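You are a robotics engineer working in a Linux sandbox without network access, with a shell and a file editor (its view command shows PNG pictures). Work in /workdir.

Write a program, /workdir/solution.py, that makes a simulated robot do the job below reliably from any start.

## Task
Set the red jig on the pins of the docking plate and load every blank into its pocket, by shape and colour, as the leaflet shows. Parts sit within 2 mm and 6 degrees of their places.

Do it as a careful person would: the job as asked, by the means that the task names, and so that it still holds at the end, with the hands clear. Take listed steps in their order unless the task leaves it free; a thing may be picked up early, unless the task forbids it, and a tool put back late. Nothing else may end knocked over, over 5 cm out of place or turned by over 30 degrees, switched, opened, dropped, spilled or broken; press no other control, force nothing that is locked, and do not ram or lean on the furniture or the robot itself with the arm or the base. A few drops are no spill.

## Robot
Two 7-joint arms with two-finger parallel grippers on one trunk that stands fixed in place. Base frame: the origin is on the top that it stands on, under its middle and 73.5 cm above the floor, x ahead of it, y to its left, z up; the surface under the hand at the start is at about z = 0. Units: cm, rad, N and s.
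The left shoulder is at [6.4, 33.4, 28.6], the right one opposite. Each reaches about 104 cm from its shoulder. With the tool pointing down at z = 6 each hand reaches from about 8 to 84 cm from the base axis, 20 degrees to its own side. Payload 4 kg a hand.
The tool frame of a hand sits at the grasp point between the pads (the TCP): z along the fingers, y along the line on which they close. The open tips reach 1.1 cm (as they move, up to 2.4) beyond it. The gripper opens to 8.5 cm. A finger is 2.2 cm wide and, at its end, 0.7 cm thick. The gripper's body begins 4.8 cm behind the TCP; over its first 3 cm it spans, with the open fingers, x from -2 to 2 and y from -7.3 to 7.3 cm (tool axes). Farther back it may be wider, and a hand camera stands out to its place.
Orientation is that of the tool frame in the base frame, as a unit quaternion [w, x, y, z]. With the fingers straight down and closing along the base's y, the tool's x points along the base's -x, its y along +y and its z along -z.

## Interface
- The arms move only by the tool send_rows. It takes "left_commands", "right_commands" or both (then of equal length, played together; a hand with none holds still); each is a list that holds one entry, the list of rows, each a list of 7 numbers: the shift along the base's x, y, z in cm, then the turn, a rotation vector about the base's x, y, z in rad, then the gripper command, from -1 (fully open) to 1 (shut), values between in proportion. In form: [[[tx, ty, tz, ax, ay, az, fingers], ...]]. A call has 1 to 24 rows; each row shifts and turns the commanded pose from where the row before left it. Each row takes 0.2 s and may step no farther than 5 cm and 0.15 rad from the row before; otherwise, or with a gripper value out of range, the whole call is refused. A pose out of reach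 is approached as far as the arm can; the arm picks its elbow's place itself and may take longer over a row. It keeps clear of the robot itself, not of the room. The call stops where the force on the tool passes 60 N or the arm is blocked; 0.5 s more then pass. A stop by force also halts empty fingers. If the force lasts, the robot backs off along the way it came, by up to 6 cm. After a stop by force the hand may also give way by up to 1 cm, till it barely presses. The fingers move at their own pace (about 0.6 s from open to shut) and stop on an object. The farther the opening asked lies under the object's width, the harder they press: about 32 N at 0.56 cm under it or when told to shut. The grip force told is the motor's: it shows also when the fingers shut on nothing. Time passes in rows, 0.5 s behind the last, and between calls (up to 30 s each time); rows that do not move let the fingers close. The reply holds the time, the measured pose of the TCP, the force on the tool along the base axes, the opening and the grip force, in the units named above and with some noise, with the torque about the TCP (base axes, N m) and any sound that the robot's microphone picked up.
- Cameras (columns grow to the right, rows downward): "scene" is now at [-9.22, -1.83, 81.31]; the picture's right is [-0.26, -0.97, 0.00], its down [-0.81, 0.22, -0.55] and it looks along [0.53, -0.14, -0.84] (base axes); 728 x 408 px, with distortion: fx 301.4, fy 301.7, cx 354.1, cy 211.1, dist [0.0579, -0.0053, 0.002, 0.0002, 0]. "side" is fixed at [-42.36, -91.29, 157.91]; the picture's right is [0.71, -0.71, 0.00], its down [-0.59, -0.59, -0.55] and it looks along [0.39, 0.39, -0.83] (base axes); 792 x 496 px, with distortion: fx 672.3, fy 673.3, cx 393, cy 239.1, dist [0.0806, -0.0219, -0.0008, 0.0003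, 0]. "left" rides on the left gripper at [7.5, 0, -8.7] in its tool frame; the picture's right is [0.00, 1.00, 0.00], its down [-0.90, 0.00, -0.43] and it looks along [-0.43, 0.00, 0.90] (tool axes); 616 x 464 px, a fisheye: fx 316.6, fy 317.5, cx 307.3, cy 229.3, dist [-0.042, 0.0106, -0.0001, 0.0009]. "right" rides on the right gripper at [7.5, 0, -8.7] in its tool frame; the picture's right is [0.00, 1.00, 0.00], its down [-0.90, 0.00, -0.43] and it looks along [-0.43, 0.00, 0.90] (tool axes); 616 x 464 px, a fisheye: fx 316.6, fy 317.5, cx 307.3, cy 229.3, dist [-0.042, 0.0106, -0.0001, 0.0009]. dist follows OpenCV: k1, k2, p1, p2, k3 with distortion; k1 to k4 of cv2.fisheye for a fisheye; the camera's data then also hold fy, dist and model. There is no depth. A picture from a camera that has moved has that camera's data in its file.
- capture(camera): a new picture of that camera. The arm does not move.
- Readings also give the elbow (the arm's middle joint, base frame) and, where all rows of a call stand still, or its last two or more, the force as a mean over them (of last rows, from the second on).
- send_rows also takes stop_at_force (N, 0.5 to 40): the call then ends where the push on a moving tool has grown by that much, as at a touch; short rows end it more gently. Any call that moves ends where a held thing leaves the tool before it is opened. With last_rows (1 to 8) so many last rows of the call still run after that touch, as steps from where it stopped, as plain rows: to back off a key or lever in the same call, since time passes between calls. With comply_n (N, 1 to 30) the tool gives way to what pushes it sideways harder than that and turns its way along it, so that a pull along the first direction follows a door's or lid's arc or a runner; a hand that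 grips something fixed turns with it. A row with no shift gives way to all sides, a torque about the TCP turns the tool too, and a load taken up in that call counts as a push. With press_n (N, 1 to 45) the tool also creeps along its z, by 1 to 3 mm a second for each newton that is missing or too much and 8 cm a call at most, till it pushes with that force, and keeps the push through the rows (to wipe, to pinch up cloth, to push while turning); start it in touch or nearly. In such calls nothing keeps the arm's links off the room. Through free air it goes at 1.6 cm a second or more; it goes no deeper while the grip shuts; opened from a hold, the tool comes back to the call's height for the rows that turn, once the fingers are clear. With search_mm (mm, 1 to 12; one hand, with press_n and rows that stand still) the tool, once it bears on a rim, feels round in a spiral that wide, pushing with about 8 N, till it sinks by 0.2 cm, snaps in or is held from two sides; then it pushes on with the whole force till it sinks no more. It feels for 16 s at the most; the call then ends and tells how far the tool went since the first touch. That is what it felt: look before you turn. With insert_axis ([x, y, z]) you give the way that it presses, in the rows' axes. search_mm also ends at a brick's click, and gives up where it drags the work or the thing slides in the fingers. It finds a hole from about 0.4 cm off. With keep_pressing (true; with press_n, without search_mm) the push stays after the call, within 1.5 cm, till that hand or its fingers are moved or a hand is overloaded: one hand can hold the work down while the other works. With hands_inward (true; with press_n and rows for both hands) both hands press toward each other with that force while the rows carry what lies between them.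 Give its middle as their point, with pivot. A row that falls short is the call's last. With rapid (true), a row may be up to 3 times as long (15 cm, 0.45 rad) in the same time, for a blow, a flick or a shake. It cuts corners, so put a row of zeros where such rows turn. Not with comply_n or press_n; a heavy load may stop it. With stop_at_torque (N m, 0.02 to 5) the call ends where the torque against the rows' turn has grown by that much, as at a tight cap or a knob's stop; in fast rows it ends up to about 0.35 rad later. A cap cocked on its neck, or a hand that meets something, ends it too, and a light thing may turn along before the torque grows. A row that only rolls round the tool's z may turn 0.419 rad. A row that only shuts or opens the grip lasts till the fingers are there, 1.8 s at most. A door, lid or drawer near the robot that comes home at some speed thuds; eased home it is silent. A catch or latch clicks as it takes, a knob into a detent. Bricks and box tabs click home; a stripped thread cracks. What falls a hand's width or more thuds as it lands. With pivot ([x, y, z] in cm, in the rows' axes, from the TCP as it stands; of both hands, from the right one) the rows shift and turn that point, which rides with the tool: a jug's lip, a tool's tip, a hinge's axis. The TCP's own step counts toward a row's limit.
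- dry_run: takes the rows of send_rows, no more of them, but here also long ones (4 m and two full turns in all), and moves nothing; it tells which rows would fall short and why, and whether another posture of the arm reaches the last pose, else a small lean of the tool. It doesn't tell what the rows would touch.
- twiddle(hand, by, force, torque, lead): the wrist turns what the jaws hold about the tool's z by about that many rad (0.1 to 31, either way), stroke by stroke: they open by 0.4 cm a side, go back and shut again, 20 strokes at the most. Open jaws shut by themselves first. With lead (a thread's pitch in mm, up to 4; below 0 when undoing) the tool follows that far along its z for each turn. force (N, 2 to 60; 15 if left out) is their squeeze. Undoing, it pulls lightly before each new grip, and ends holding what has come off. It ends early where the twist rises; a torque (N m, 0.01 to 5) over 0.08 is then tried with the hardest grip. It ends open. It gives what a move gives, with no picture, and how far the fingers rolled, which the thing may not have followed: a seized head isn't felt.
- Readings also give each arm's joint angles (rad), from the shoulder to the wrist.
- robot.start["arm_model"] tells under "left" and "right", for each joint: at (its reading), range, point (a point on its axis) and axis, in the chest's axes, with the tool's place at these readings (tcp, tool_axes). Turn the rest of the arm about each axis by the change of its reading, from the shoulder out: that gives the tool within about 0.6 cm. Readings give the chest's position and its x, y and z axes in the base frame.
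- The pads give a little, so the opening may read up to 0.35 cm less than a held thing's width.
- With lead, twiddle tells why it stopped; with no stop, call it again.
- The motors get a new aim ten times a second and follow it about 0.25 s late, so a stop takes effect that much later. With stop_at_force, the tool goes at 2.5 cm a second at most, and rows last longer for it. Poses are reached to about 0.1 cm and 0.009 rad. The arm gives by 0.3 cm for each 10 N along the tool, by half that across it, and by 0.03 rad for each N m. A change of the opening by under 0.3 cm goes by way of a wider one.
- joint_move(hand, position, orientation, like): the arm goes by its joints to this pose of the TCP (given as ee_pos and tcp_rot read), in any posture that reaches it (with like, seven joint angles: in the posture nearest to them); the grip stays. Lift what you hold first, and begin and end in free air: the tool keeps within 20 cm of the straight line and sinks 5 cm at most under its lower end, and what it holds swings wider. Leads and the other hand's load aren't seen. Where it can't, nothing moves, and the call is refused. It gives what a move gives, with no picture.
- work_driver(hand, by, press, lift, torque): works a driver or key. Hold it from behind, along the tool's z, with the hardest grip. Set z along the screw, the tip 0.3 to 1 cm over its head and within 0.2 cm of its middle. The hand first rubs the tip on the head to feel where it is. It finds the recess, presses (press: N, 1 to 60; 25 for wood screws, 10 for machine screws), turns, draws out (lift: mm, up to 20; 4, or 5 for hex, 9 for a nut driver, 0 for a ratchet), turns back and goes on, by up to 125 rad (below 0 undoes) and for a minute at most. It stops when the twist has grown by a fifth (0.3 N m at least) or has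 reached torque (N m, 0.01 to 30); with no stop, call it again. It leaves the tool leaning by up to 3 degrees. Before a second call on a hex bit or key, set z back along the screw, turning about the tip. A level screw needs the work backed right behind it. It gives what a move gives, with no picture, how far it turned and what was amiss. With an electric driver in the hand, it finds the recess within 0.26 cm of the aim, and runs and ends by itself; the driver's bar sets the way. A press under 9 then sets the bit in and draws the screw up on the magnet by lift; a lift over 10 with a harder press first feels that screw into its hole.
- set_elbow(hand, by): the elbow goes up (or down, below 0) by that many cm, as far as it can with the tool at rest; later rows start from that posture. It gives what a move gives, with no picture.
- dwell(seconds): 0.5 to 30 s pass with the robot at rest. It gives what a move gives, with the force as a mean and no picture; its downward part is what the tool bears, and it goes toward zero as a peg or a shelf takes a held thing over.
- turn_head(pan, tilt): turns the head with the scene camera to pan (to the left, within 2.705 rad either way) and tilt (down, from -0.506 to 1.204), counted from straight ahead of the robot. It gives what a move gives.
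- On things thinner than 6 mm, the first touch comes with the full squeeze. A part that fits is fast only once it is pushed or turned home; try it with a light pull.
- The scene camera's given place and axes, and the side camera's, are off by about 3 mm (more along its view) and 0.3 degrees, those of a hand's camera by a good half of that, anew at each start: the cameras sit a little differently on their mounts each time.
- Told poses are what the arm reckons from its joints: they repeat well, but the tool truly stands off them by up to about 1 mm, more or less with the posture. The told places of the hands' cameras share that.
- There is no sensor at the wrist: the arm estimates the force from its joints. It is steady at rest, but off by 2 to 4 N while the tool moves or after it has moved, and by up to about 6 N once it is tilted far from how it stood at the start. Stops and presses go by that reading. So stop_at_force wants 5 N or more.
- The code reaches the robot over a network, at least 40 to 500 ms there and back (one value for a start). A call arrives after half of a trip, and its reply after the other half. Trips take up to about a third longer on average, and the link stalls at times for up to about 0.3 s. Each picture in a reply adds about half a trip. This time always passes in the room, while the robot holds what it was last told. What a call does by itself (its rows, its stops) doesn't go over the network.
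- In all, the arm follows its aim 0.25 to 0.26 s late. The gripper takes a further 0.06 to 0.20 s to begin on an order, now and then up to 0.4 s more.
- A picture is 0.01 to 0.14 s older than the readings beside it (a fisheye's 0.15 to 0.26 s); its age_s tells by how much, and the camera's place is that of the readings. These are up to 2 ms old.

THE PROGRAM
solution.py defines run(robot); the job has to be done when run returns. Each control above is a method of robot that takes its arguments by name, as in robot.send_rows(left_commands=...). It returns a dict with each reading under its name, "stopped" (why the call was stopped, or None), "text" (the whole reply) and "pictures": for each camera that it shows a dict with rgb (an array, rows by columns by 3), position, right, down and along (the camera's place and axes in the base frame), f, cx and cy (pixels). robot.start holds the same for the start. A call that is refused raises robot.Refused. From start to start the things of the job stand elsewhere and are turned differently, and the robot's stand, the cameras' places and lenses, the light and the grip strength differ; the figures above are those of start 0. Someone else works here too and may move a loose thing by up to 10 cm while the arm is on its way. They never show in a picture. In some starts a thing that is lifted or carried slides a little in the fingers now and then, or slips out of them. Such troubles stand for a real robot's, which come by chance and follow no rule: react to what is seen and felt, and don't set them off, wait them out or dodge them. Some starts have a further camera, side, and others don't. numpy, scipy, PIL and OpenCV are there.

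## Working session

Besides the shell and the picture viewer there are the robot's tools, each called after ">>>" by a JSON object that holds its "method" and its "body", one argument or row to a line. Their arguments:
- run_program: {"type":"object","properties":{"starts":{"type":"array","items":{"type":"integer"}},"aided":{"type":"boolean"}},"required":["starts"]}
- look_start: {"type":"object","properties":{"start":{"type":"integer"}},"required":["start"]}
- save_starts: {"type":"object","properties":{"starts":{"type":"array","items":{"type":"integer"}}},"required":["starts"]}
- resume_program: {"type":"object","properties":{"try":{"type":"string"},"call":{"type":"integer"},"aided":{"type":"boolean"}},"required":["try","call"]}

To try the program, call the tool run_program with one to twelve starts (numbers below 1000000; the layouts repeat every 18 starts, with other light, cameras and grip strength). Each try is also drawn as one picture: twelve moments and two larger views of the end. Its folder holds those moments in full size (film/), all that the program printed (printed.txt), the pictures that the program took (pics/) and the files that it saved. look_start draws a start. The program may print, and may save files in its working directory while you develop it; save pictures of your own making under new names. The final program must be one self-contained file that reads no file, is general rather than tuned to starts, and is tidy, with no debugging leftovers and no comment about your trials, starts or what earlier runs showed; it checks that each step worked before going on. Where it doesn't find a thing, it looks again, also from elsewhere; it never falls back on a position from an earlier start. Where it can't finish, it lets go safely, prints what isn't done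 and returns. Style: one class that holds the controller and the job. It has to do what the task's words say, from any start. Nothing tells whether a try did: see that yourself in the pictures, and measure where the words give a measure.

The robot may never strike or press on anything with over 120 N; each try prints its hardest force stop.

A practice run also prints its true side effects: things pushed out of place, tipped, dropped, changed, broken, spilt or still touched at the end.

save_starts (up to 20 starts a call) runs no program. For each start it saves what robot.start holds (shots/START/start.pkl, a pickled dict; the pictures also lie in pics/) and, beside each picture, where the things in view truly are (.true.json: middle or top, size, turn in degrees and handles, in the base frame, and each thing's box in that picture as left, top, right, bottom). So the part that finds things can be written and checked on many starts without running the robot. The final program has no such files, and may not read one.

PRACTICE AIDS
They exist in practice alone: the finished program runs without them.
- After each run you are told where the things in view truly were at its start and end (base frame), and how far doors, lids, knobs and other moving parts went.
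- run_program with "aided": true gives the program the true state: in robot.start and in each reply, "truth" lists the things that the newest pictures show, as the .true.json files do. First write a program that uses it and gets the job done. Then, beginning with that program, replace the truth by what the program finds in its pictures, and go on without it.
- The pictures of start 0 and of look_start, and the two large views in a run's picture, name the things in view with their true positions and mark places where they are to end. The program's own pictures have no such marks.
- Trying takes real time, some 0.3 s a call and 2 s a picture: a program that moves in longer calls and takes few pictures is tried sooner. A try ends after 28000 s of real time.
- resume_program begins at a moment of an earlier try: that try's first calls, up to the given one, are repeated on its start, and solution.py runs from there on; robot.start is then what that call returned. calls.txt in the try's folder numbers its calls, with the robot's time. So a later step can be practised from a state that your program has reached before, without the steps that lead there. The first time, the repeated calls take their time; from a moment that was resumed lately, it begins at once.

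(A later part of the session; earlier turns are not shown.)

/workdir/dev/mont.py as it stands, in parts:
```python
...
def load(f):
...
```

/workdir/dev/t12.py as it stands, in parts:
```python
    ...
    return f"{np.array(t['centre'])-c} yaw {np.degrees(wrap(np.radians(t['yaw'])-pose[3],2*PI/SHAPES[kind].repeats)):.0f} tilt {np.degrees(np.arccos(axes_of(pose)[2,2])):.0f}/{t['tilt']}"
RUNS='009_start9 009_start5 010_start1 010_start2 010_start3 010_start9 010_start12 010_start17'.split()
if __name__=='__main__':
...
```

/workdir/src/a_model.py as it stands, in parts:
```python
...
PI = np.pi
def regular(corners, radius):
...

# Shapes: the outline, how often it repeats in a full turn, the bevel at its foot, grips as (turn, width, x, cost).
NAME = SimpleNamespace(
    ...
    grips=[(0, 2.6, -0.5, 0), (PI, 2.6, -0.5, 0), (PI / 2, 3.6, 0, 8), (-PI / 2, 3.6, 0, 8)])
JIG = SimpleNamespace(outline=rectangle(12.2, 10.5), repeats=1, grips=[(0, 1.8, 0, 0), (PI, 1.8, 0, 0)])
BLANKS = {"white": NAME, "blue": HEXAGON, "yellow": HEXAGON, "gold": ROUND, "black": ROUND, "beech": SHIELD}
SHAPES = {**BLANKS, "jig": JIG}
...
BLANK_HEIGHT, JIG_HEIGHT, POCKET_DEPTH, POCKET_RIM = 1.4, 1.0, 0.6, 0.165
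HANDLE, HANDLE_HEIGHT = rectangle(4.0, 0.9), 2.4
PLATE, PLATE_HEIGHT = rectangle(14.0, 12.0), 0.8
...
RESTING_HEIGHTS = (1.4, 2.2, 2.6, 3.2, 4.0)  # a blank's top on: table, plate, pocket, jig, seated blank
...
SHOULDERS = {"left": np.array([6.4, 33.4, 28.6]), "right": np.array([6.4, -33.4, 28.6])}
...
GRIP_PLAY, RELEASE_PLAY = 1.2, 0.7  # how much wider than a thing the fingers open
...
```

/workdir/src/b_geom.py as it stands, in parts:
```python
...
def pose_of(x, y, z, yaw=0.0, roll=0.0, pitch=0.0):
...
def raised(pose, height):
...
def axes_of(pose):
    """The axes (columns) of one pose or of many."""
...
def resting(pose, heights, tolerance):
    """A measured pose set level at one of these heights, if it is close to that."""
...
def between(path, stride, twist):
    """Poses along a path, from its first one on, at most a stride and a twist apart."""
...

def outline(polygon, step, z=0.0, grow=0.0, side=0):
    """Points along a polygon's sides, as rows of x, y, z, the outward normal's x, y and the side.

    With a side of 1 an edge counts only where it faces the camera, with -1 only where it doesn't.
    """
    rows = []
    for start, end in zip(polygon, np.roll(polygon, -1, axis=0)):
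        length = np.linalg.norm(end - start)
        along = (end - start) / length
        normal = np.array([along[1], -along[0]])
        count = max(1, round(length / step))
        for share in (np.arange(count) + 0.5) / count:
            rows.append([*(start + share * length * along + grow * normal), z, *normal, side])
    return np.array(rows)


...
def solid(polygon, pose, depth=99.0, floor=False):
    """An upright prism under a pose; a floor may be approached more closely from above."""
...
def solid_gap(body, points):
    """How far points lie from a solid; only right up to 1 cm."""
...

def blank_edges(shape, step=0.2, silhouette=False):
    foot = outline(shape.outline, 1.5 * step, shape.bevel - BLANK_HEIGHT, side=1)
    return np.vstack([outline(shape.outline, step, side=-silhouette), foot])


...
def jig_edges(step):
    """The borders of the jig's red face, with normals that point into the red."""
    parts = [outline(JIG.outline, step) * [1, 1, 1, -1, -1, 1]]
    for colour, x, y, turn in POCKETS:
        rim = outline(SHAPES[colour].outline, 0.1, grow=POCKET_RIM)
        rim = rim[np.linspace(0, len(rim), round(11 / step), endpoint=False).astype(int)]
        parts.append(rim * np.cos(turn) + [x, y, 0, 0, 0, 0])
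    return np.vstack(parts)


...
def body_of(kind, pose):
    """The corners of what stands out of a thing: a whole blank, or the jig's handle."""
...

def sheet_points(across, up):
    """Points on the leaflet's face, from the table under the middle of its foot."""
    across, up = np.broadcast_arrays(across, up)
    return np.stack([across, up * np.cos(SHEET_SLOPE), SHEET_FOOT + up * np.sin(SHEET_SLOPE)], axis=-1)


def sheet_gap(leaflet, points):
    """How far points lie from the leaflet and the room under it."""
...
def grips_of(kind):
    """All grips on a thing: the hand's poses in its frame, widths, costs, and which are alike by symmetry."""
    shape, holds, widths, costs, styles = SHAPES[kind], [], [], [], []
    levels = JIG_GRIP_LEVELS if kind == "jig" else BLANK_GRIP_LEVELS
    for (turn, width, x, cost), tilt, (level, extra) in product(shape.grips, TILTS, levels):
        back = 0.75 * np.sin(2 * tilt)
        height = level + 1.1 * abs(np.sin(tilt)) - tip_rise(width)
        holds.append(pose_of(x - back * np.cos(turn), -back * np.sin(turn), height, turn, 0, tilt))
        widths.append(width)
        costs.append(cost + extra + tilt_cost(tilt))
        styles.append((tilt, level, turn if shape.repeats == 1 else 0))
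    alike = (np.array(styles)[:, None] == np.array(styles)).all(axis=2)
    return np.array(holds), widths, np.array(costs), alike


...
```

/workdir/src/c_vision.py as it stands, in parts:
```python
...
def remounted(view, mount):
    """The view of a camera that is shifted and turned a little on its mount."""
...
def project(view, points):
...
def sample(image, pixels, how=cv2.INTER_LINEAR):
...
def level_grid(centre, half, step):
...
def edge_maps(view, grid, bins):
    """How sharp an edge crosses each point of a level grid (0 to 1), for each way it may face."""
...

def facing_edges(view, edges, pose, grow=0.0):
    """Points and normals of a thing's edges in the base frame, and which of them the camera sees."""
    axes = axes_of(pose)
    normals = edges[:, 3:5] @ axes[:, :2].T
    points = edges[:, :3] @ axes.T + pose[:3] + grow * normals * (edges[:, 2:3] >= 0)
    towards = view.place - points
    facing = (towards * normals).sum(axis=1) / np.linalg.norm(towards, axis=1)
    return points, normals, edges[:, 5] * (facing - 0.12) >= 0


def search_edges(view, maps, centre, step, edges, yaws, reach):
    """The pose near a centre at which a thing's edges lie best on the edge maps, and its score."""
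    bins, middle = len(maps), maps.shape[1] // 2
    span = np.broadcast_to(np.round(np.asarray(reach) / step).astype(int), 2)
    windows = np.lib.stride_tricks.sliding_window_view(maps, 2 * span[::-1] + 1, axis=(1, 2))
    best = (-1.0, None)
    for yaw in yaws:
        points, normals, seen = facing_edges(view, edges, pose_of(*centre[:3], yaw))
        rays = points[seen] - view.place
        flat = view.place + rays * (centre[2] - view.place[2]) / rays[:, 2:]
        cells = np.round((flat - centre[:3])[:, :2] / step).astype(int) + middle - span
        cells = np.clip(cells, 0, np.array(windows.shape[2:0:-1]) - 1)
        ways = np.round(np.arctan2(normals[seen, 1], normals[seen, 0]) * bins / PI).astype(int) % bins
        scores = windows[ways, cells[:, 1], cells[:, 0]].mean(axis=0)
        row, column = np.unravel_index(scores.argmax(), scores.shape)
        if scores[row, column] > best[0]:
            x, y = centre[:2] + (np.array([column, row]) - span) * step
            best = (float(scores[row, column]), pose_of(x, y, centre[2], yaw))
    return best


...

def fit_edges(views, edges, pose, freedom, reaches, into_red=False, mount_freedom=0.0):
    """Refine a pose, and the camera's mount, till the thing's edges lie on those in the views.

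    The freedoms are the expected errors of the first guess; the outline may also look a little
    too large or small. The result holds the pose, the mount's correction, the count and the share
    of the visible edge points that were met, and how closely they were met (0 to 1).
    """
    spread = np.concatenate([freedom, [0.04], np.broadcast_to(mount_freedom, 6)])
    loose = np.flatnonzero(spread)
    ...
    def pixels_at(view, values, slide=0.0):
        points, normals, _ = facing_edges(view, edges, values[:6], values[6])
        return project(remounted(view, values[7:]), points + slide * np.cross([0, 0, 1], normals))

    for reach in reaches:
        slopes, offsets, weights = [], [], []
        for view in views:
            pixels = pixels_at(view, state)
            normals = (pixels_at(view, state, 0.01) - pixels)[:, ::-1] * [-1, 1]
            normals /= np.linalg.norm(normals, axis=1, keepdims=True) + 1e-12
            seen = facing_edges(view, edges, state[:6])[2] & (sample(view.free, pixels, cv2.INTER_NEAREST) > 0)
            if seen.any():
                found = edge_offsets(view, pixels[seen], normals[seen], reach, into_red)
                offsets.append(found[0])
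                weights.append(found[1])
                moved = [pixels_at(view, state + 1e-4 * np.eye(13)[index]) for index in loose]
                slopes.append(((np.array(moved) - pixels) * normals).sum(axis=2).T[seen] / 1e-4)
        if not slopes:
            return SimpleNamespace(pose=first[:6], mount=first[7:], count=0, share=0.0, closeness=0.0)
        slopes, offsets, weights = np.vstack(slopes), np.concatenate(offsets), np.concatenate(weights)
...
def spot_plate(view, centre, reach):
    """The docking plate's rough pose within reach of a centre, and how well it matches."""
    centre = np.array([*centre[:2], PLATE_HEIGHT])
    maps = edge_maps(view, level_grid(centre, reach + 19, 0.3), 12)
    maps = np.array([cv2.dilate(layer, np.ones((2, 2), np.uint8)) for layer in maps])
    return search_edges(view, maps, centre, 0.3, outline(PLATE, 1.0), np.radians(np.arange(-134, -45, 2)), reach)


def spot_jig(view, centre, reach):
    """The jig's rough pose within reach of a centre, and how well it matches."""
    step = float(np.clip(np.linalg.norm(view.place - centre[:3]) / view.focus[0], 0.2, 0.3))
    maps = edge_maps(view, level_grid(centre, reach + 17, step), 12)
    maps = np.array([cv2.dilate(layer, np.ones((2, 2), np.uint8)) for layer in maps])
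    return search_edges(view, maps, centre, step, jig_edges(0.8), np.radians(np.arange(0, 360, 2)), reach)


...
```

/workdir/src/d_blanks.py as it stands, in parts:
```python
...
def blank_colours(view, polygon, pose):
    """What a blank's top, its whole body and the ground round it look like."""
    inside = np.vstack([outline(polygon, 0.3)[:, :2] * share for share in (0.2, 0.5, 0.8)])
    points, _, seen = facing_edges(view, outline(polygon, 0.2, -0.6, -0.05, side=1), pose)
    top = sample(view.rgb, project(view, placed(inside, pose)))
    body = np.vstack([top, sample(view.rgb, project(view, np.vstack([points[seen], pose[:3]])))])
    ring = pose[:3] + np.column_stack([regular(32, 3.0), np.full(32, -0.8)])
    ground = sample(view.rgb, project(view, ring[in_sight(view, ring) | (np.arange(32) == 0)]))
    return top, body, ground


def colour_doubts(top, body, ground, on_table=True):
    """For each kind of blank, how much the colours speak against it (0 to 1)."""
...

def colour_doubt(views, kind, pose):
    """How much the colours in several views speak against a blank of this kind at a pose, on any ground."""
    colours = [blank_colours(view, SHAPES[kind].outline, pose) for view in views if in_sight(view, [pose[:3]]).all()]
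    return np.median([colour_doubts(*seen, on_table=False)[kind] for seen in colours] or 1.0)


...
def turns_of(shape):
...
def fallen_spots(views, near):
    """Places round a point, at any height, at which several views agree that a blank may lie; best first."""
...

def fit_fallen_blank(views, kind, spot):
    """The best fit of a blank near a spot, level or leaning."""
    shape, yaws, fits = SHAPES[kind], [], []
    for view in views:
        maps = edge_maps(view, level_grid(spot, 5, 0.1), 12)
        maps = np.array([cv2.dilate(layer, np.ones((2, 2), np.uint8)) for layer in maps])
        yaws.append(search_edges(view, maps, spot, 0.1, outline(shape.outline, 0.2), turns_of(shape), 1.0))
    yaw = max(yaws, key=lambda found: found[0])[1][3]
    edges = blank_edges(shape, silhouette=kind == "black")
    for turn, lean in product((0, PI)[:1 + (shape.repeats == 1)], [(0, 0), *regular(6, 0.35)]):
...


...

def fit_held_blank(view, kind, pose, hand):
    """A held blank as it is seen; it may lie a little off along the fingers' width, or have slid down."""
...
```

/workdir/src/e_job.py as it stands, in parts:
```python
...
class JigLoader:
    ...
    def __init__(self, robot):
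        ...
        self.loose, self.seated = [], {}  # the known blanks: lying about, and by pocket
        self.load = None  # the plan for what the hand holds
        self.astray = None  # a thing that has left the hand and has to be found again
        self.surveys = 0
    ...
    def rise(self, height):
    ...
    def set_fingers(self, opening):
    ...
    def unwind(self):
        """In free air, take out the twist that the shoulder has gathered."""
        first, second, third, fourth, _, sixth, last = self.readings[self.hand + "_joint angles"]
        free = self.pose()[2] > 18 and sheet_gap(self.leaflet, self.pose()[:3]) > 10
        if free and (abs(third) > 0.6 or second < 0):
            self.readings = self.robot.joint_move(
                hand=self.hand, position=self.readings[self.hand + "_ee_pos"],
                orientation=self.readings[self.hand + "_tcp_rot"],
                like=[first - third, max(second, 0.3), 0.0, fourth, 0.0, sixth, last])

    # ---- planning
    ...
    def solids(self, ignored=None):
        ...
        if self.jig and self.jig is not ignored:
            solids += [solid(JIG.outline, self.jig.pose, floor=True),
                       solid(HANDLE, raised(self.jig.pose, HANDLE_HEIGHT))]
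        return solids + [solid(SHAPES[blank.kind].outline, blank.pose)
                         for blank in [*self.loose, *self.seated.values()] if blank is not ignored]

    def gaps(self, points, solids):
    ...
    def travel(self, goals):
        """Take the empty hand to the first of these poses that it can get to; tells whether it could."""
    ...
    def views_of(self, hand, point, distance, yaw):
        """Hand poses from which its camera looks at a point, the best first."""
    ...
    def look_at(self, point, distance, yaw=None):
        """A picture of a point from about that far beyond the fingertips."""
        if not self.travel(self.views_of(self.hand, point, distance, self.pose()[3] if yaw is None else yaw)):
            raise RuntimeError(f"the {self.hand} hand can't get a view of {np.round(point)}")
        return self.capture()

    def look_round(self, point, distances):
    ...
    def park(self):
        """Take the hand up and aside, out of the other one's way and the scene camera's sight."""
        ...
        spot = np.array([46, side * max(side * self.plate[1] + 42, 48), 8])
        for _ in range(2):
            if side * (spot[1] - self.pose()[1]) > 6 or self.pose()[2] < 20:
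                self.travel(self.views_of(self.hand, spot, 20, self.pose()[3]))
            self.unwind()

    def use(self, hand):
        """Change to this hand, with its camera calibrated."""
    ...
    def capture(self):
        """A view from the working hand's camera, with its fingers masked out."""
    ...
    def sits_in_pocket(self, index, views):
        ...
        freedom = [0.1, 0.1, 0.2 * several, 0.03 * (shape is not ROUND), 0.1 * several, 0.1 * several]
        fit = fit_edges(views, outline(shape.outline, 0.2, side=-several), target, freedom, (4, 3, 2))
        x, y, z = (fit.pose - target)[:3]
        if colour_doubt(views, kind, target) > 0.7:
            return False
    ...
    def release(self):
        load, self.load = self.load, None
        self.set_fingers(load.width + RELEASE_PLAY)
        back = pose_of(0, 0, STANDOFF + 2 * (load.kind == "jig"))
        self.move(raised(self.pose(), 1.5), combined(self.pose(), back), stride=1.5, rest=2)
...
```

View /workdir/dev/s1.png

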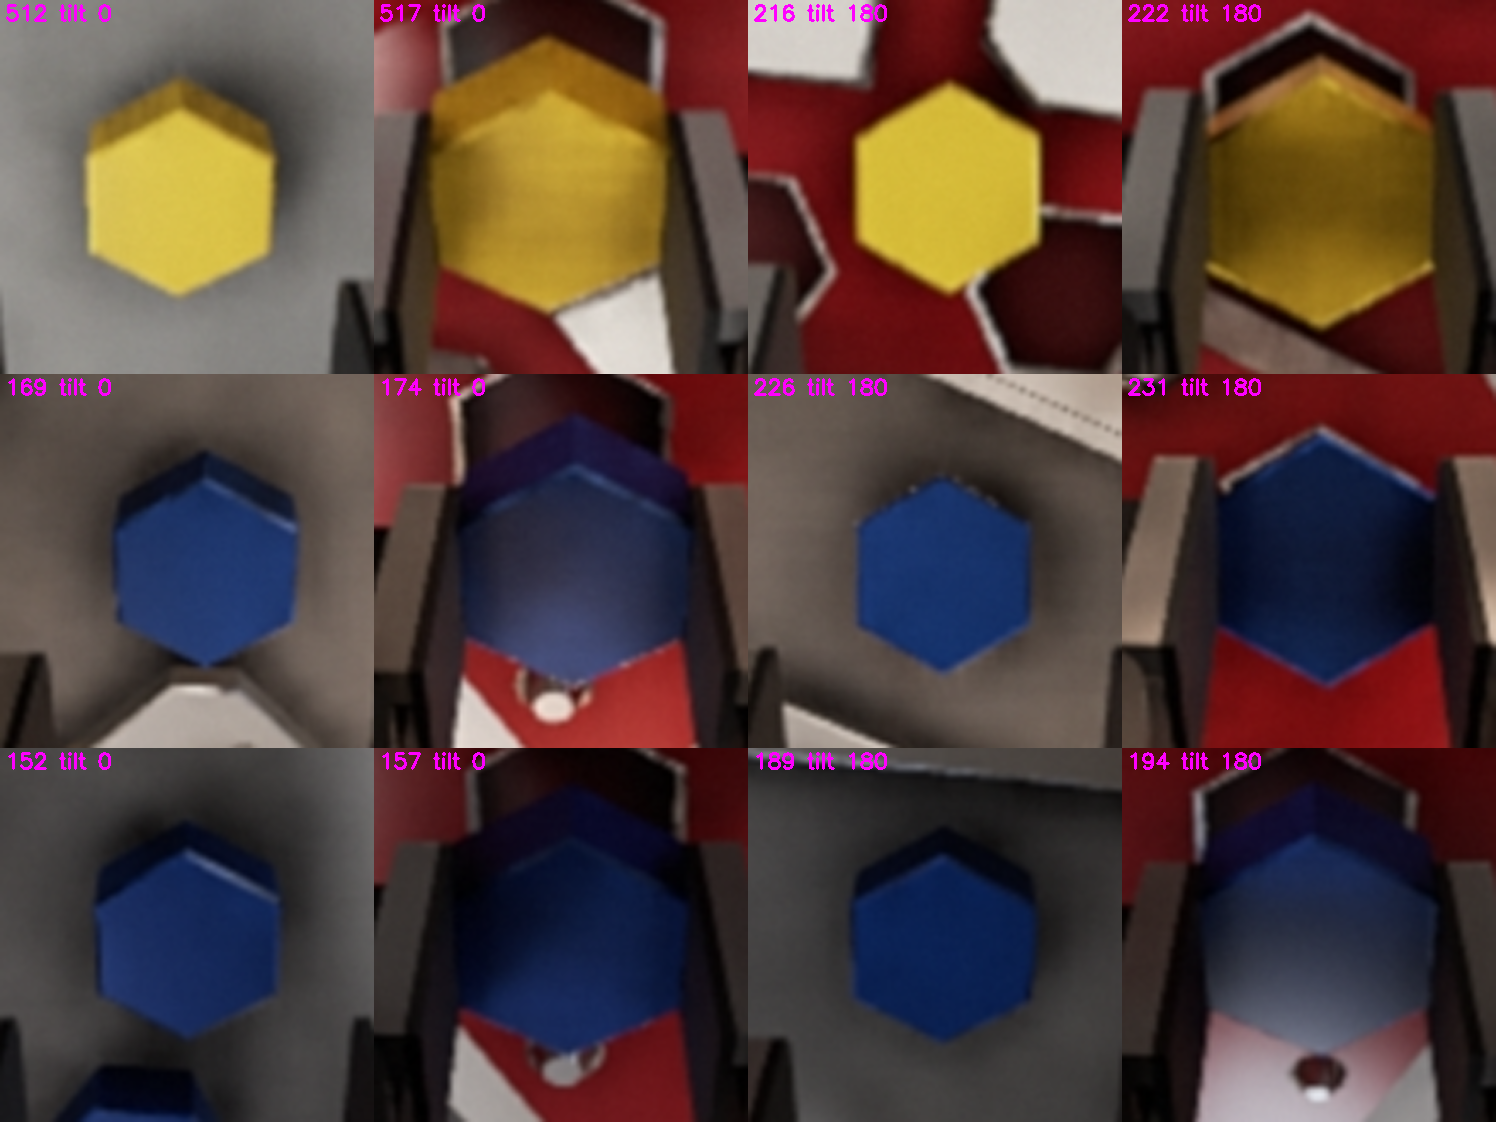

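```bash
cd /workdir && rm -rf dev/src_012 && cp -r src dev/src_012 && python - <<'E'
def edit(p, *pairs):
    s=open(p).read()
    for a,b in pairs:
        assert s.count(a)==1,(p,a,s.count(a))
        s=s.replace(a,b)
    open(p,'w').write(s)
s=open('src/a_model.py').read()
a=s.index('# Shapes:'); b=s.index('JIG = Simple')
s=s[:a]+'''# Shapes: the outline, how often it repeats in a full turn, the bevel at its foot, the sides that it
# can stand on as (the way they face, how far out), and the grips as (turn, width, x, cost).
NAME = SimpleNamespace(
    outline=np.array([(-1.9, -1.3), (1.9, -1.3), (1.9, 0.4), (1.0, 1.3), (-1.9, 1.3)]), repeats=1, bevel=0.0,
    sides=[(PI / 2, 1.3), (-PI / 2, 1.3), (0, 1.9), (PI, 1.9)],
    grips=[(0, 2.6, 0, 0), (PI, 2.6, 0, 0), (PI / 2, 3.8, 0, 1.5), (-PI / 2, 3.8, 0, 1.5)])
HEXAGON = SimpleNamespace(
    outline=regular(6, 1.6), repeats=6, bevel=0.09, sides=[(PI / 2, 1.39)],
    grips=[(k * PI / 3, 2.8, 0, 0) for k in range(6)] + [(PI / 2, 3.2, 0, 12), (-PI / 2, 3.2, 0, 12)])
ROUND = SimpleNamespace(
    outline=regular(24, 1.405), repeats=24, bevel=0.09, sides=[(0, 1.4)],
    grips=[(k * PI / 6, 2.8, 0, 0) for k in range(12)])
SHIELD = SimpleNamespace(
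    outline=np.array([(-1.8, -1.3), (0.1, -1.3), (1.1, -0.8), (1.8, 0), (1.1, 0.8), (0.1, 1.3), (-1.8, 1.3)]),
    repeats=1, bevel=0.02, sides=[(PI / 2, 1.3), (-PI / 2, 1.3), (PI, 1.8)],
    grips=[(0, 2.6, -0.5, 0), (PI, 2.6, -0.5, 0), (PI / 2, 3.6, 0, 8), (-PI / 2, 3.6, 0, 8)])
'''+s[b:]
open('src/a_model.py','w').write(s)

edit('src/b_geom.py',
('''def outline(polygon, step, z=0.0, grow=0.0, side=0):
    """Points along a polygon's sides, as rows of x, y, z, the outward normal's x, y and the side.

    With a side of 1 an edge counts only where it faces the camera, with -1 only where it doesn't.
    """''','''def outline(polygon, step, z=0.0, grow=0.0, face=1):
    """Points along a polygon's sides, as rows of x, y, z, the outward normal's x, y and the face.

    The face is 1 where they border a thing's top, -1 at its foot and 0 in between.
    """'''),
("z, *normal, side])","z, *normal, face])"),
('''def blank_edges(shape, step=0.2, silhouette=False):
    foot = outline(shape.outline, 1.5 * step, shape.bevel - BLANK_HEIGHT, side=1)
    return np.vstack([outline(shape.outline, step, side=-silhouette), foot])''','''def blank_edges(shape, step=0.2):
    foot = outline(shape.outline, 1.5 * step, shape.bevel - BLANK_HEIGHT, face=-1)
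    return np.vstack([outline(shape.outline, step), foot])'''),
("parts.append(rim * np.cos(turn) + [x, y, 0, 0, 0, 0])","parts.append(rim * np.where([1, 1, 0, 1, 1, 0], np.cos(turn), 1) + [x, y, 0, 0, 0, 0])"),
('''def sheet_points(across, up):''','''def solid_of(thing):
    """The upright prism round a blank or the jig's handle."""
    corners = body_of(thing.kind, thing.pose)
    return solid(cv2.convexHull(np.float32(corners[:, :2].round(2)))[:, 0], pose_of(0, 0, corners[:, 2].max()))


def sheet_points(across, up):'''),
("        back = 0.75 * np.sin(2 * tilt)\n","        back = (0.3 if level < -1 else 0.75) * np.sin(2 * tilt)\n"),
("styles.append((tilt, level, turn if","styles.append((tilt, level, width, turn if"),
)
edit('src/c_vision.py',
('''def facing_edges(view, edges, pose, grow=0.0):
    """Points and normals of a thing's edges in the base frame, and which of them the camera sees."""
    axes = axes_of(pose)
    normals = edges[:, 3:5] @ axes[:, :2].T
    points = edges[:, :3] @ axes.T + pose[:3] + grow * normals * (edges[:, 2:3] >= 0)
    towards = view.place - points
    facing = (towards * normals).sum(axis=1) / np.linalg.norm(towards, axis=1)
    return points, normals, edges[:, 5] * (facing - 0.12) >= 0
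''','''def facing_edges(view, edges, pose, grow=0.0, silhouette=False):
    """Points on a thing's edges, the ways that these run, and which of them the camera sees (or sees outlined)."""
    axes = axes_of(pose)
    normals = edges[:, 3:5] @ axes[:, :2].T
    points = edges[:, :3] @ axes.T + pose[:3] + grow * normals * (edges[:, 2:3] >= 0)
    towards = (view.place - points) / np.linalg.norm(view.place - points, axis=1, keepdims=True)
    side, face = (towards * normals).sum(axis=1) > 0.12, towards @ axes[:, 2] * edges[:, 5] > 0.05
    return points, edges[:, 3:5] @ [axes[:, 1], -axes[:, 0]], side ^ face if silhouette else side | face
'''),
('''def search_edges(view, maps, centre, step, edges, yaws, reach):
    """The pose near a centre at which a thing's edges lie best on the edge maps, and its score."""''','''def search_edges(view, maps, centre, step, edges, yaws, reach, stance=np.zeros(6)):
    """The pose near a centre at which a thing's edges lie best on the edge maps round it, and its score."""'''),
('''        points, normals, seen = facing_edges(view, edges, pose_of(*centre[:3], yaw))
        rays = points[seen] - view.place
        flat = view.place + rays * (centre[2] - view.place[2]) / rays[:, 2:]
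''','''        pose = pose_of(*centre[:3], yaw) + stance
        points, runs, seen = facing_edges(view, edges, pose)
        rays = points[seen] - view.place
        flat = view.place + rays * (centre[2] - view.place[2]) / rays[:, 2:]
        runs = runs[seen] - rays * runs[seen, 2:] / rays[:, 2:]
'''),
("np.arctan2(normals[seen, 1], normals[seen, 0]) * bins","np.arctan2(runs[:, 0], -runs[:, 1]) * bins"),
('''            x, y = centre[:2] + (np.array([column, row]) - span) * step
            best = (float(scores[row, column]), pose_of(x, y, centre[2], yaw))
''','''            best = (float(scores[row, column]), pose + pose_of(*(np.array([column, row]) - span) * step, 0))
'''),
("into_red=False, mount_freedom=0.0):","into_red=False, silhouette=False, mount_freedom=0.0):"),
('''        points, normals, _ = facing_edges(view, edges, values[:6], values[6])
        return project(remounted(view, values[7:]), points + slide * np.cross([0, 0, 1], normals))''','''        points, runs, _ = facing_edges(view, edges, values[:6], values[6])
        return project(remounted(view, values[7:]), points + slide * runs)'''),
("            seen = facing_edges(view, edges, state[:6])[2] & (sample(view.free, pixels, cv2.INTER_NEAREST) > 0)\n",
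 "            seen = facing_edges(view, edges, state[:6], silhouette=silhouette)[2]\n            seen &= sample(view.free, pixels, cv2.INTER_NEAREST) > 0\n"),
('''def facing_edges(''','''def broad_edge_maps(view, centre, half, step):
    """Edge maps round a centre with the edges broadened, for a coarse search."""
    maps = edge_maps(view, level_grid(centre, half, step), 12)
    return np.array([cv2.dilate(layer, np.ones((2, 2), np.uint8)) for layer in maps])


def facing_edges('''),
('''    maps = edge_maps(view, level_grid(centre, reach + 19, 0.3), 12)
    maps = np.array([cv2.dilate(layer, np.ones((2, 2), np.uint8)) for layer in maps])
''','''    maps = broad_edge_maps(view, centre, reach + 19, 0.3)
'''),
('''    maps = edge_maps(view, level_grid(centre, reach + 17, step), 12)
    maps = np.array([cv2.dilate(layer, np.ones((2, 2), np.uint8)) for layer in maps])
''','''    maps = broad_edge_maps(view, centre, reach + 17, step)
'''),
)
s=open('src/d_blanks.py').read()
a=s.index('def fit_fallen_blank'); b=s.index('def fit_held_blank')
s=s[:a]+'''def fallen_fits(views, kind, spot):
    """Fits of a blank near a spot: level, leaning, and standing on its sides."""
    shape, edges = SHAPES[kind], blank_edges(SHAPES[kind])
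    maps = [broad_edge_maps(view, spot, 8, 0.1) for view in views]

    def sighted(yaws, reach, stance=np.zeros(6)):
        found = [search_edges(view, seen, spot, 0.1, edges, yaws, reach, stance) for view, seen in zip(views, maps)]
        return max(found, key=lambda pair: pair[0])[1]

    def fitted(pose, turn, lean):
        return fit_edges(views, edges, pose, [0.3, 0.3, 0.3, turn, lean, lean], (9, 6, 4, 3, 2),
                         silhouette=kind == "black")

    yaw = sighted(turns_of(shape), 1.0)[3]
    for turn, lean in product((0, PI)[:1 + (shape.repeats == 1)], [(0, 0), *regular(6, 0.35)]):
        yield fitted(pose_of(*spot, yaw + turn, *lean), 0.15 * (shape is not ROUND), 0.2 if any(lean) else 0.02)
    for (way, height), ground in product(shape.sides, (0, PLATE_HEIGHT, PLATE_HEIGHT + JIG_HEIGHT)):
        stance = pose_of(0, 0, ground + height - spot[2], 0, -way, PI / 2)
        yield fitted(sighted(np.arange(0, 2 * PI, PI / 15), 2.0, stance), 0.15, 0.02)


def trace_blank(views, kind, near, solids):
    """A blank of a known kind near a place and outside the solids, however it lies; or None."""
    def clear(top, under):
        return all(solid_gap(body, np.array([top[:3] - [0, 0, under]])).item() > 0 for body in solids)

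    best = None
    spots = (spot for spot in fallen_spots(views, near)
             if clear(spot, 0.35) and min(doubts_in(views, kind, pose_of(*spot))) < 0.9)
    for fit in (fit for spot in islice(spots, 8) for fit in fallen_fits(views, kind, spot)):
        pose = resting(fit.pose, RESTING_HEIGHTS, 0.25)
        score = fit.closeness * min(fit.count / 80, 1) - min(doubts_in(views, kind, pose)) / 2
        score -= 0.3 * min(np.hypot(*pose[4:]), 0.3)
        if pose[2] > 1.1 and clear(pose, 0.65) and score > (best.score if best else 0.55):
            best = SimpleNamespace(kind=kind, pose=pose, score=score, pixel=0.0)
    return best


def perched(blank):
    """Whether a loose blank lies otherwise than flat on the table."""
    return blank.pose[2] > BLANK_HEIGHT + 0.2 or axes_of(blank.pose)[2, 2] < 0.5


'''+s[b:]
open('src/d_blanks.py','w').write(s)
edit('src/d_blanks.py',
("outline(polygon, 0.2, -0.6, -0.05, side=1)","outline(polygon, 0.2, -0.6, -0.05, face=0)"),
('''def colour_doubt(views, kind, pose):
    """How much the colours in several views speak against a blank of this kind at a pose, on any ground."""''','''def doubts_in(views, kind, pose):
    """How much the colours in each view speak against a blank of this kind at a pose, on any ground."""'''),
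("    return np.median([colour_doubts(*seen, on_table=False)[kind] for seen in colours] or 1.0)","    return [colour_doubts(*seen, on_table=False)[kind] for seen in colours] or [1.0]"),
)
edit('src/e_job.py',
('''                self.load = None
                raise RuntimeError(f"the {self.astray.kind} piece slipped''','''                load, self.load = self.load, None
                self.set_fingers(load.width + GRIP_PLAY)
                raise RuntimeError(f"the {self.astray.kind} piece slipped'''),
('''        """In free air, take out the twist that the shoulder has gathered."""
        first, second, third, fourth, _, sixth, last = self.readings[self.hand + "_joint angles"]
        free = self.pose()[2] > 18 and sheet_gap(self.leaflet, self.pose()[:3]) > 10
        if free and (abs(third) > 0.6 or second < 0):
            self.readings = self.robot.joint_move(
                hand=self.hand, position=self.readings[self.hand + "_ee_pos"],
                orientation=self.readings[self.hand + "_tcp_rot"],
                like=[first - third, max(second, 0.3), 0.0, fourth, 0.0, sixth, last])
''','''        """In free air, take out the twist that the shoulder or the wrist has gathered."""
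        _, second, third, fourth, _, sixth, last = self.readings[self.hand + "_joint angles"]
        here, shoulder = self.pose()[:3], SHOULDERS[self.hand]
        if here[2] > 18 and sheet_gap(self.leaflet, here) > 8 and (abs(third) > 0.6 or second < 0 or abs(last) > 2.5):
            way = np.arctan2(here[1] - shoulder[1], here[0] - shoulder[0])
            x, y, z, w = Rotation.from_matrix(axes_of(pose_of(*here, way + PI)) * [-1, 1, -1]).as_quat().tolist()
            like = np.array([-np.sign(shoulder[1]) * way, max(second, 0.3), 0, fourth, 0, sixth, 0])
            self.readings = self.robot.joint_move(hand=self.hand, position=self.readings[self.hand + "_ee_pos"],
                                                  orientation=[w, x, y, z], like=like.tolist())
'''),
('''            solids += [solid(JIG.outline, self.jig.pose, floor=True),
                       solid(HANDLE, raised(self.jig.pose, HANDLE_HEIGHT))]
        return solids + [solid(SHAPES[blank.kind].outline, blank.pose)
                         for blank in [*self.loose, *self.seated.values()] if blank is not ignored]
''','''            solids += [solid(JIG.outline, self.jig.pose, floor=True), solid_of(self.jig)]
        return solids + [solid_of(blank) for blank in [*self.loose, *self.seated.values()] if blank is not ignored]
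'''),
('''        if not self.travel(self.views_of(self.hand, point, distance, self.pose()[3] if yaw is None else yaw)):
            raise RuntimeError(f"the {self.hand} hand can't get a view of {np.round(point)}")
        return self.capture()
''','''        for _ in range(2):
            if self.travel(self.views_of(self.hand, point, distance, self.pose()[3] if yaw is None else yaw)):
                return self.capture()
            self.park()
        raise RuntimeError(f"the {self.hand} hand can't get a view of {np.round(point)}")
'''),
('''        for _ in range(2):
            if side * (spot[1] - self.pose()[1]) > 6 or self.pose()[2] < 20:
                self.travel(self.views_of(self.hand, spot, 20, self.pose()[3]))
            self.unwind()
''','''        for _ in range(2):
            self.unwind()
            in_the_way = side * (spot[1] - self.pose()[1]) > 6 or self.pose()[2] < 20
            if in_the_way and not self.travel(self.views_of(self.hand, spot, 20, self.pose()[3])):
                self.rise(max(22 - self.pose()[2], 0))
'''),
('''        fit = fit_edges(views, outline(shape.outline, 0.2, side=-several), target, freedom, (4, 3, 2))''','''        fit = fit_edges(views, outline(shape.outline, 0.2), target, freedom, (4, 3, 2), silhouette=several)'''),
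("        if colour_doubt(views, kind, target) > 0.7:","        if np.median(doubts_in(views, kind, target)) > 0.7:"),
)
s=open('dev/t12.py').read()
s=s.replace("010_start17'.split()","010_start17 012_start4 012_start7 012_start8'.split()")
open('dev/t12.py','w').write(s)
E
(python dev/t12.py 012_start7 012_start8 > dev/m1.log 2>&1 &  python dev/t12.py 010_start12 012_start4 > dev/m2.log 2>&1; wait); cat dev/m1.log dev/m2.log
```

```text
012_start7 167 yellow rank 2 of 43 [-0.06 -0.1   0.  ] | ('0.83', '[0.03 0.23 0.  ] yaw -1 tilt 0/180') 4s
012_start7 187 yellow rank 0 of 40 [-0.07 -0.21  0.  ] | ('0.93', '[ 0.09  0.17 -0.  ] yaw -0 tilt 0/180') 4s
012_start7 206 yellow rank 0 of 46 [ 0.04 -0.04 -0.2 ] | ('0.88', '[0.05 0.13 0.  ] yaw -0 tilt 0/180') 4s
012_start7 297 yellow rank 7 of 40 [-1.53  4.77 -0.7 ] | None 4s
012_start7 444 black rank 1 of 47 [-0.06 -0.02  0.  ] | ('0.86', '[0.07 0.1  0.  ] yaw -7 tilt 0/0') 4s
012_start8 78 white rank 9 of 34 [-0.63  0.12  0.2 ] | ('0.58', '[ 0.21 -0.13 -0.04] yaw -89 tilt 90/90') 9s
012_start8 201 white rank 35 of 44 [-3.13  2.99  2.2 ] | None 9s
012_start8 364 black rank 1 of 58 [-0.15  0.18  0.  ] | ('0.86', '[ 0.2  -0.14  0.  ] yaw -6 tilt 0/0') 4s
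012_start8 395 gold rank 4 of 42 [-0.21  0.12  0.  ] | ('0.76', '[ 0.2  -0.09  0.  ] yaw 7 tilt 0/0') 3s
012_start8 438 beech rank 2 of 46 [-0.54 -0.06 -0.2 ] | ('0.75', '[ 0.22 -0.1   0.01] yaw -2 tilt 17/18') 9s
012_start8 488 beech rank 3 of 49 [-0.15  0.45  0.  ] | ('0.84', '[ 0.19 -0.12  0.  ] yaw -0 tilt 0/0') 9s
012_start8 606 white rank 35 of 47 [-1.13  2.04 -0.2 ] | None 10s
010_start12 102 white rank 5 of 48 [-0.25  0.13  0.2 ] | ('0.87', '[0.24 0.09 0.  ] yaw -0 tilt 0/0') 9s
010_start12 192 yellow rank 1 of 41 [-0.17  0.01  0.  ] | ('0.80', '[ 0.16  0.03 -0.  ] yaw 1 tilt 0/0') 4s
010_start12 247 black rank 7 of 54 [-0.35  0.01 -0.6 ] | ('0.72', '[0.25 0.05 0.  ] yaw -3 tilt 0/0') 3s
010_start12 279 gold rank 5 of 50 [-0.09 -0.19 -0.5 ] | ('0.72', '[0.18 0.08 0.09] yaw -2 tilt 21/23') 4s
010_start12 299 black rank 1 of 66 [-0.13  0.05  0.  ] | ('0.88', '[0.19 0.   0.  ] yaw -4 tilt 0/0') 4s
010_start12 318 black rank 2 of 58 [-0.11  0.22  0.  ] | ('0.86', '[ 0.24 -0.03  0.  ] yaw 7 tilt 0/0') 4s
012_start4 217 gold rank 6 of 48 [0.14 0.11 0.  ] | ('0.77', '[-0.1   0.03  0.  ] yaw -3 tilt 0/0') 4s
012_start4 274 beech rank 1 of 52 [-0.26  0.01  0.  ] | ('0.89', '[-0.1   0.04  0.  ] yaw 0 tilt 0/0') 8s
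012_start4 294 beech rank 1 of 57 [-0.1   0.11  0.  ] | ('0.90', '[-0.2   0.03  0.  ] yaw 0 tilt 0/0') 8s
012_start4 315 beech rank 0 of 58 [-0.07  0.13 -0.2 ] | ('0.86', '[-0.12  0.09 -0.  ] yaw 1 tilt 0/0') 8s
```

```bash
cd /workdir; ls; wc -l src/*.py dev/*.py; cat dev/build.sh; cat dev/z_dev.py
```

```text
dev
pics
runs
shots
solution.py
src
start0
    77 src/a_model.py
   267 src/b_geom.py
   230 src/c_vision.py
   163 src/d_blanks.py
   716 src/e_job.py
    29 dev/base.py
    43 dev/cam.py
    11 dev/crop.py
    68 dev/fit0.py
    18 dev/layouts.py
    23 dev/lib.py
    75 dev/mock.py
    15 dev/mont.py
    14 dev/sheet.py
    13 dev/t1.py
    24 dev/t10.py
    32 dev/t11.py
    27 dev/t12.py
    10 dev/t13.py
    23 dev/t14.py
    13 dev/t15.py
    14 dev/t16.py
    37 dev/t2.py
    12 dev/t3.py
    29 dev/t4.py
    13 dev/t4b.py
    17 dev/t5.py
    14 dev/t6.py
    11 dev/t7.py
    20 dev/t8.py
    13 dev/t9.py
    95 dev/z_dev.py
  2166 total
#!/bin/bash
cd /workdir
cat src/[a-y]_*.py > solution.py
[ "$1" = final ] || cat dev/z_dev.py >> solution.py
python -c "import ast;ast.parse(open('solution.py').read())" && wc -l solution.py


# ======== development wrapper (never in the final program)
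import pickle as _pk, time as _tm, sys as _sys, traceback as _tb
np.set_printoptions(precision=2, suppress=True, linewidth=220)
_LIMIT = 3600
_DROP = 0.3
_fits = []
_fit_edges = fit_edges
def fit_edges(views, edges, pose, *a, **k):
    r = _fit_edges(views, edges, pose, *a, **k); r.first = pose; _fits.append(r); del _fits[:-12]; return r
_held = []
_fit_held = fit_held_blank
def fit_held_blank(view, kind, pose, hand):
    _held[:] = [_fit_held(view, kind, pose, hand), pose]; return _held[0]
def _drop_row(s, j, rows):
    track = np.array(j.readings[j.hand + '_ee_pos']) + np.cumsum(rows, axis=0)[:, :3]
    over = np.flatnonzero(polygon_gap(PLATE, seen_from(j.plate, track)) < -1.0)
    if j.load.kind != 'jig' and len(over) and s.rng.random() < 0.6: return int(np.clip(over[0] - s.rng.integers(0, 2), 2, len(rows) - 4))
    return int(s.rng.uniform(0.5, 0.95) * (len(rows) - 3))
class _Proxy:
    def __init__(s, robot):
        s.r = robot; s.Refused = robot.Refused; s.n = 0; s.job = None; s.truth = robot.start.get('truth'); s.caps = []; s.t0 = _tm.time(); s.dry = 0; s.rng = np.random.default_rng(int(abs(sum(robot.start['right_ee_pos']) * 1000) + np.asarray(robot.start['pictures']['scene']['rgb'])[::7, ::7].sum()))
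        s.start = {k: v for k, v in robot.start.items() if k != 'truth'}
    def __getattr__(s, name):
        f = getattr(s.r, name)
        def call(**k):
            if _tm.time() - s.t0 > _LIMIT: raise SystemExit('out of real time')
            j = s.job; h = j.hand
            st = [fr.name for fr in _tb.extract_stack()[:-1] if fr.name not in ('run', 'call', '<module>', 'wrapped', '<listcomp>')][-5:]
            drop = name == 'send_rows' and j.load and j.load.place is not None and 'grip' in st and 'follow' in st and len(k[h + '_commands'][0]) > 8 and s.rng.random() < _DROP * (1.7 if j.load.kind == 'jig' else 1)
            if drop:
                rows = [list(x) for x in k[h + '_commands'][0]]; i = _drop_row(s, j, rows); rows = rows[:i + 4]
                for x in rows[i:]: x[6] = 1 - 2 * (j.load.width + 2.0) / FULL_OPENING
                f(**{h + '_commands': [rows]}); s.n += 1; print('DROP', j.load.kind, i, len(k[h + '_commands'][0]))
                k = {h + '_commands': [[[0.0] * 6 + rows[-1][6:]]]}
            r = f(**k); s.n += 1
            if r.get('truth') is not None and name == 'capture': s.truth = r['truth']
            if name == 'capture':
                s.caps.append(dict(n=s.n, cam=k['camera'], stack=st, truth=r.get('truth'), pose=j.pose(), width=j.width(), mount=j.mounts.get(h), plate=j.plate, leaflet=j.leaflet,
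                                   jig=j.jig and j.jig.pose.copy(), seated={i: (b.kind, b.pose) for i, b in j.seated.items()}, loose=[(b.kind, b.pose) for b in j.loose],
                                   load=j.load and (j.load.kind, j.load_pose()), astray=j.astray and (j.astray.kind, j.astray.pose), pic={a: b for a, b in r['pictures'][k['camera']].items() if a != 'rgb'}))
                cv2.imwrite('c%04d.png' % s.n, np.asarray(r['pictures'][k['camera']]['rgb'])[:, :, ::-1]); _pk.dump(s.caps, open('caps.pkl', 'wb'))
                print(f'  [{s.n}] capture', k['camera'], '/'.join(st))
            elif name == 'dry_run':
                if 'fall short' in r['text']: print(f'  [{s.n}] dry', r['text'][:150])
            else:
                j0 = j.readings; j.readings = r; p = j.pose(); j.readings = j0
                rows = k.get(h + '_commands', [[]])[0]
                print(f'  [{s.n}] t{r["time_s"]:.0f}/{_tm.time()-s.t0:.0f} {"/".join(st[-4:])} {name if name != "send_rows" else ""}', h[0], len(rows), np.array2string(p, precision=3), 'w', r[h + '_grip_width'], 'F', r[h + '_contact_force'], 'q', np.array2string(np.array(r[h + '_joint angles']), precision=1), (r['stopped'] or '')[:200], r['text'].split('\n')[0][:200] if 'search_mm' in k else '')
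            return {a: b for a, b in r.items() if a != 'truth'}
        return call
def _true(px, kind, pose):
    T = [t for t in (px.truth or []) if t['name'].startswith('red jig' if kind == 'jig' else kind) and ('blank' in t['name'] or kind == 'jig')]
    if not T: return ''
    t = min(T, key=lambda t: np.hypot(*(np.array(t['centre'][:2]) - pose[:2])))
    c = placed([(0, 0, 0.7 if kind == 'jig' else -0.7)], pose)[0]
    return f"TRUE-est {np.array(t['centre']) - c} yaw {np.degrees(wrap(np.radians(t['yaw']) - pose[3], 2 * PI / SHAPES[kind].repeats)):.1f} tilt {t['tilt']}"
_log = None
_say = print
def print(*a, **k):
    global _log
    if _log is None: _log = open('log.txt', 'w')
    k.pop('file', None); _say(*a, file=_log, **k); _log.flush()
    if a and str(a[0]).startswith(('Trying', 'Giving', 'Stopping', 'While', 'Not done', 'The ', 'REAL', 'DROP', 'Traceback')): _say(*a)
def run(robot):
    px = _Proxy(robot); job = JigLoader(px); px.job = job
    def hook(name, after):
        f = getattr(job, name)
        def wrapped(*a, **k):
            r = None
            try:
                r = f(*a, **k); return r
            finally:
                try: after(r, *a)
                except Exception as e: print('   hook error', name, repr(e))
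        setattr(job, name, wrapped)
    hook('find_fixtures', lambda r: print('FIXTURES', job.plate, job.leaflet))
    hook('calibrate', lambda r: print('CALIB', job.hand, np.array2string(job.mounts[job.hand], precision=4), np.array2string(job.jig.pose, precision=3), _true(px, 'jig', job.jig.pose)))
    hook('measure_plate', lambda r: print('PLATE', np.array2string(job.plate, precision=3), job.leaflet))
    hook('note_blanks', lambda r, *v: print('MAP', ' '.join(f'{b.kind}({b.pose[0]:.0f},{b.pose[1]:.0f}){b.score:.2f}' for b in job.loose)))
    hook('choose', lambda r, *a: print('PLAN', r and (r.kind, r.hand, round(float(r.cost), 1), r.width, r.pick, r.place, _true(px, r.kind, r.thing.pose))))
    def aim(r, i):
        if i is None: print('AIM jig', np.array2string(job.load.hold, precision=3), _true(px, 'jig', job.load_pose()))
        else:
            jig = _fits[-10]; fit = _held[0]; pose = _held[1]
            print('AIM', i, job.load.kind, 'jig', np.array2string((jig.pose - job.jig.pose)[:4], precision=3), jig.count, '%.2f' % jig.share, 'blank', np.array2string(combined(inverse(pose), fit.pose)[:4], precision=3), fit.count, '%.2f' % fit.share, _true(px, job.load.kind, pose))
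    hook('aim', aim)
    hook('lower', lambda r, p, o: print('LOWER %.2f' % r, (job.pose() - p)[:2]))
    hook('sits_in_pocket', lambda r, i, v: print('SEAT', i, POCKETS[i][0], r, '%.2f %d' % (_fits[-1].share, _fits[-1].count), _fits[-1].pose - _fits[-1].first, _true(px, POCKETS[i][0], job.target_of(i))))
    hook('find_astray', lambda r: print('ASTRAY', [(b.kind, b.pose, round(b.score, 2), _true(px, b.kind, b.pose)) for b in job.loose if b.pixel == 0], job.jig.pose))
    try: job.run()
    except BaseException: print(_tb.format_exc())
    import resource
    print('REAL %.0f s, calls %d, cpu %.0f, mem %.0f MB' % (_tm.time() - px.t0, px.n, _tm.process_time(), resource.getrusage(0).ru_maxrss / 1024))
```

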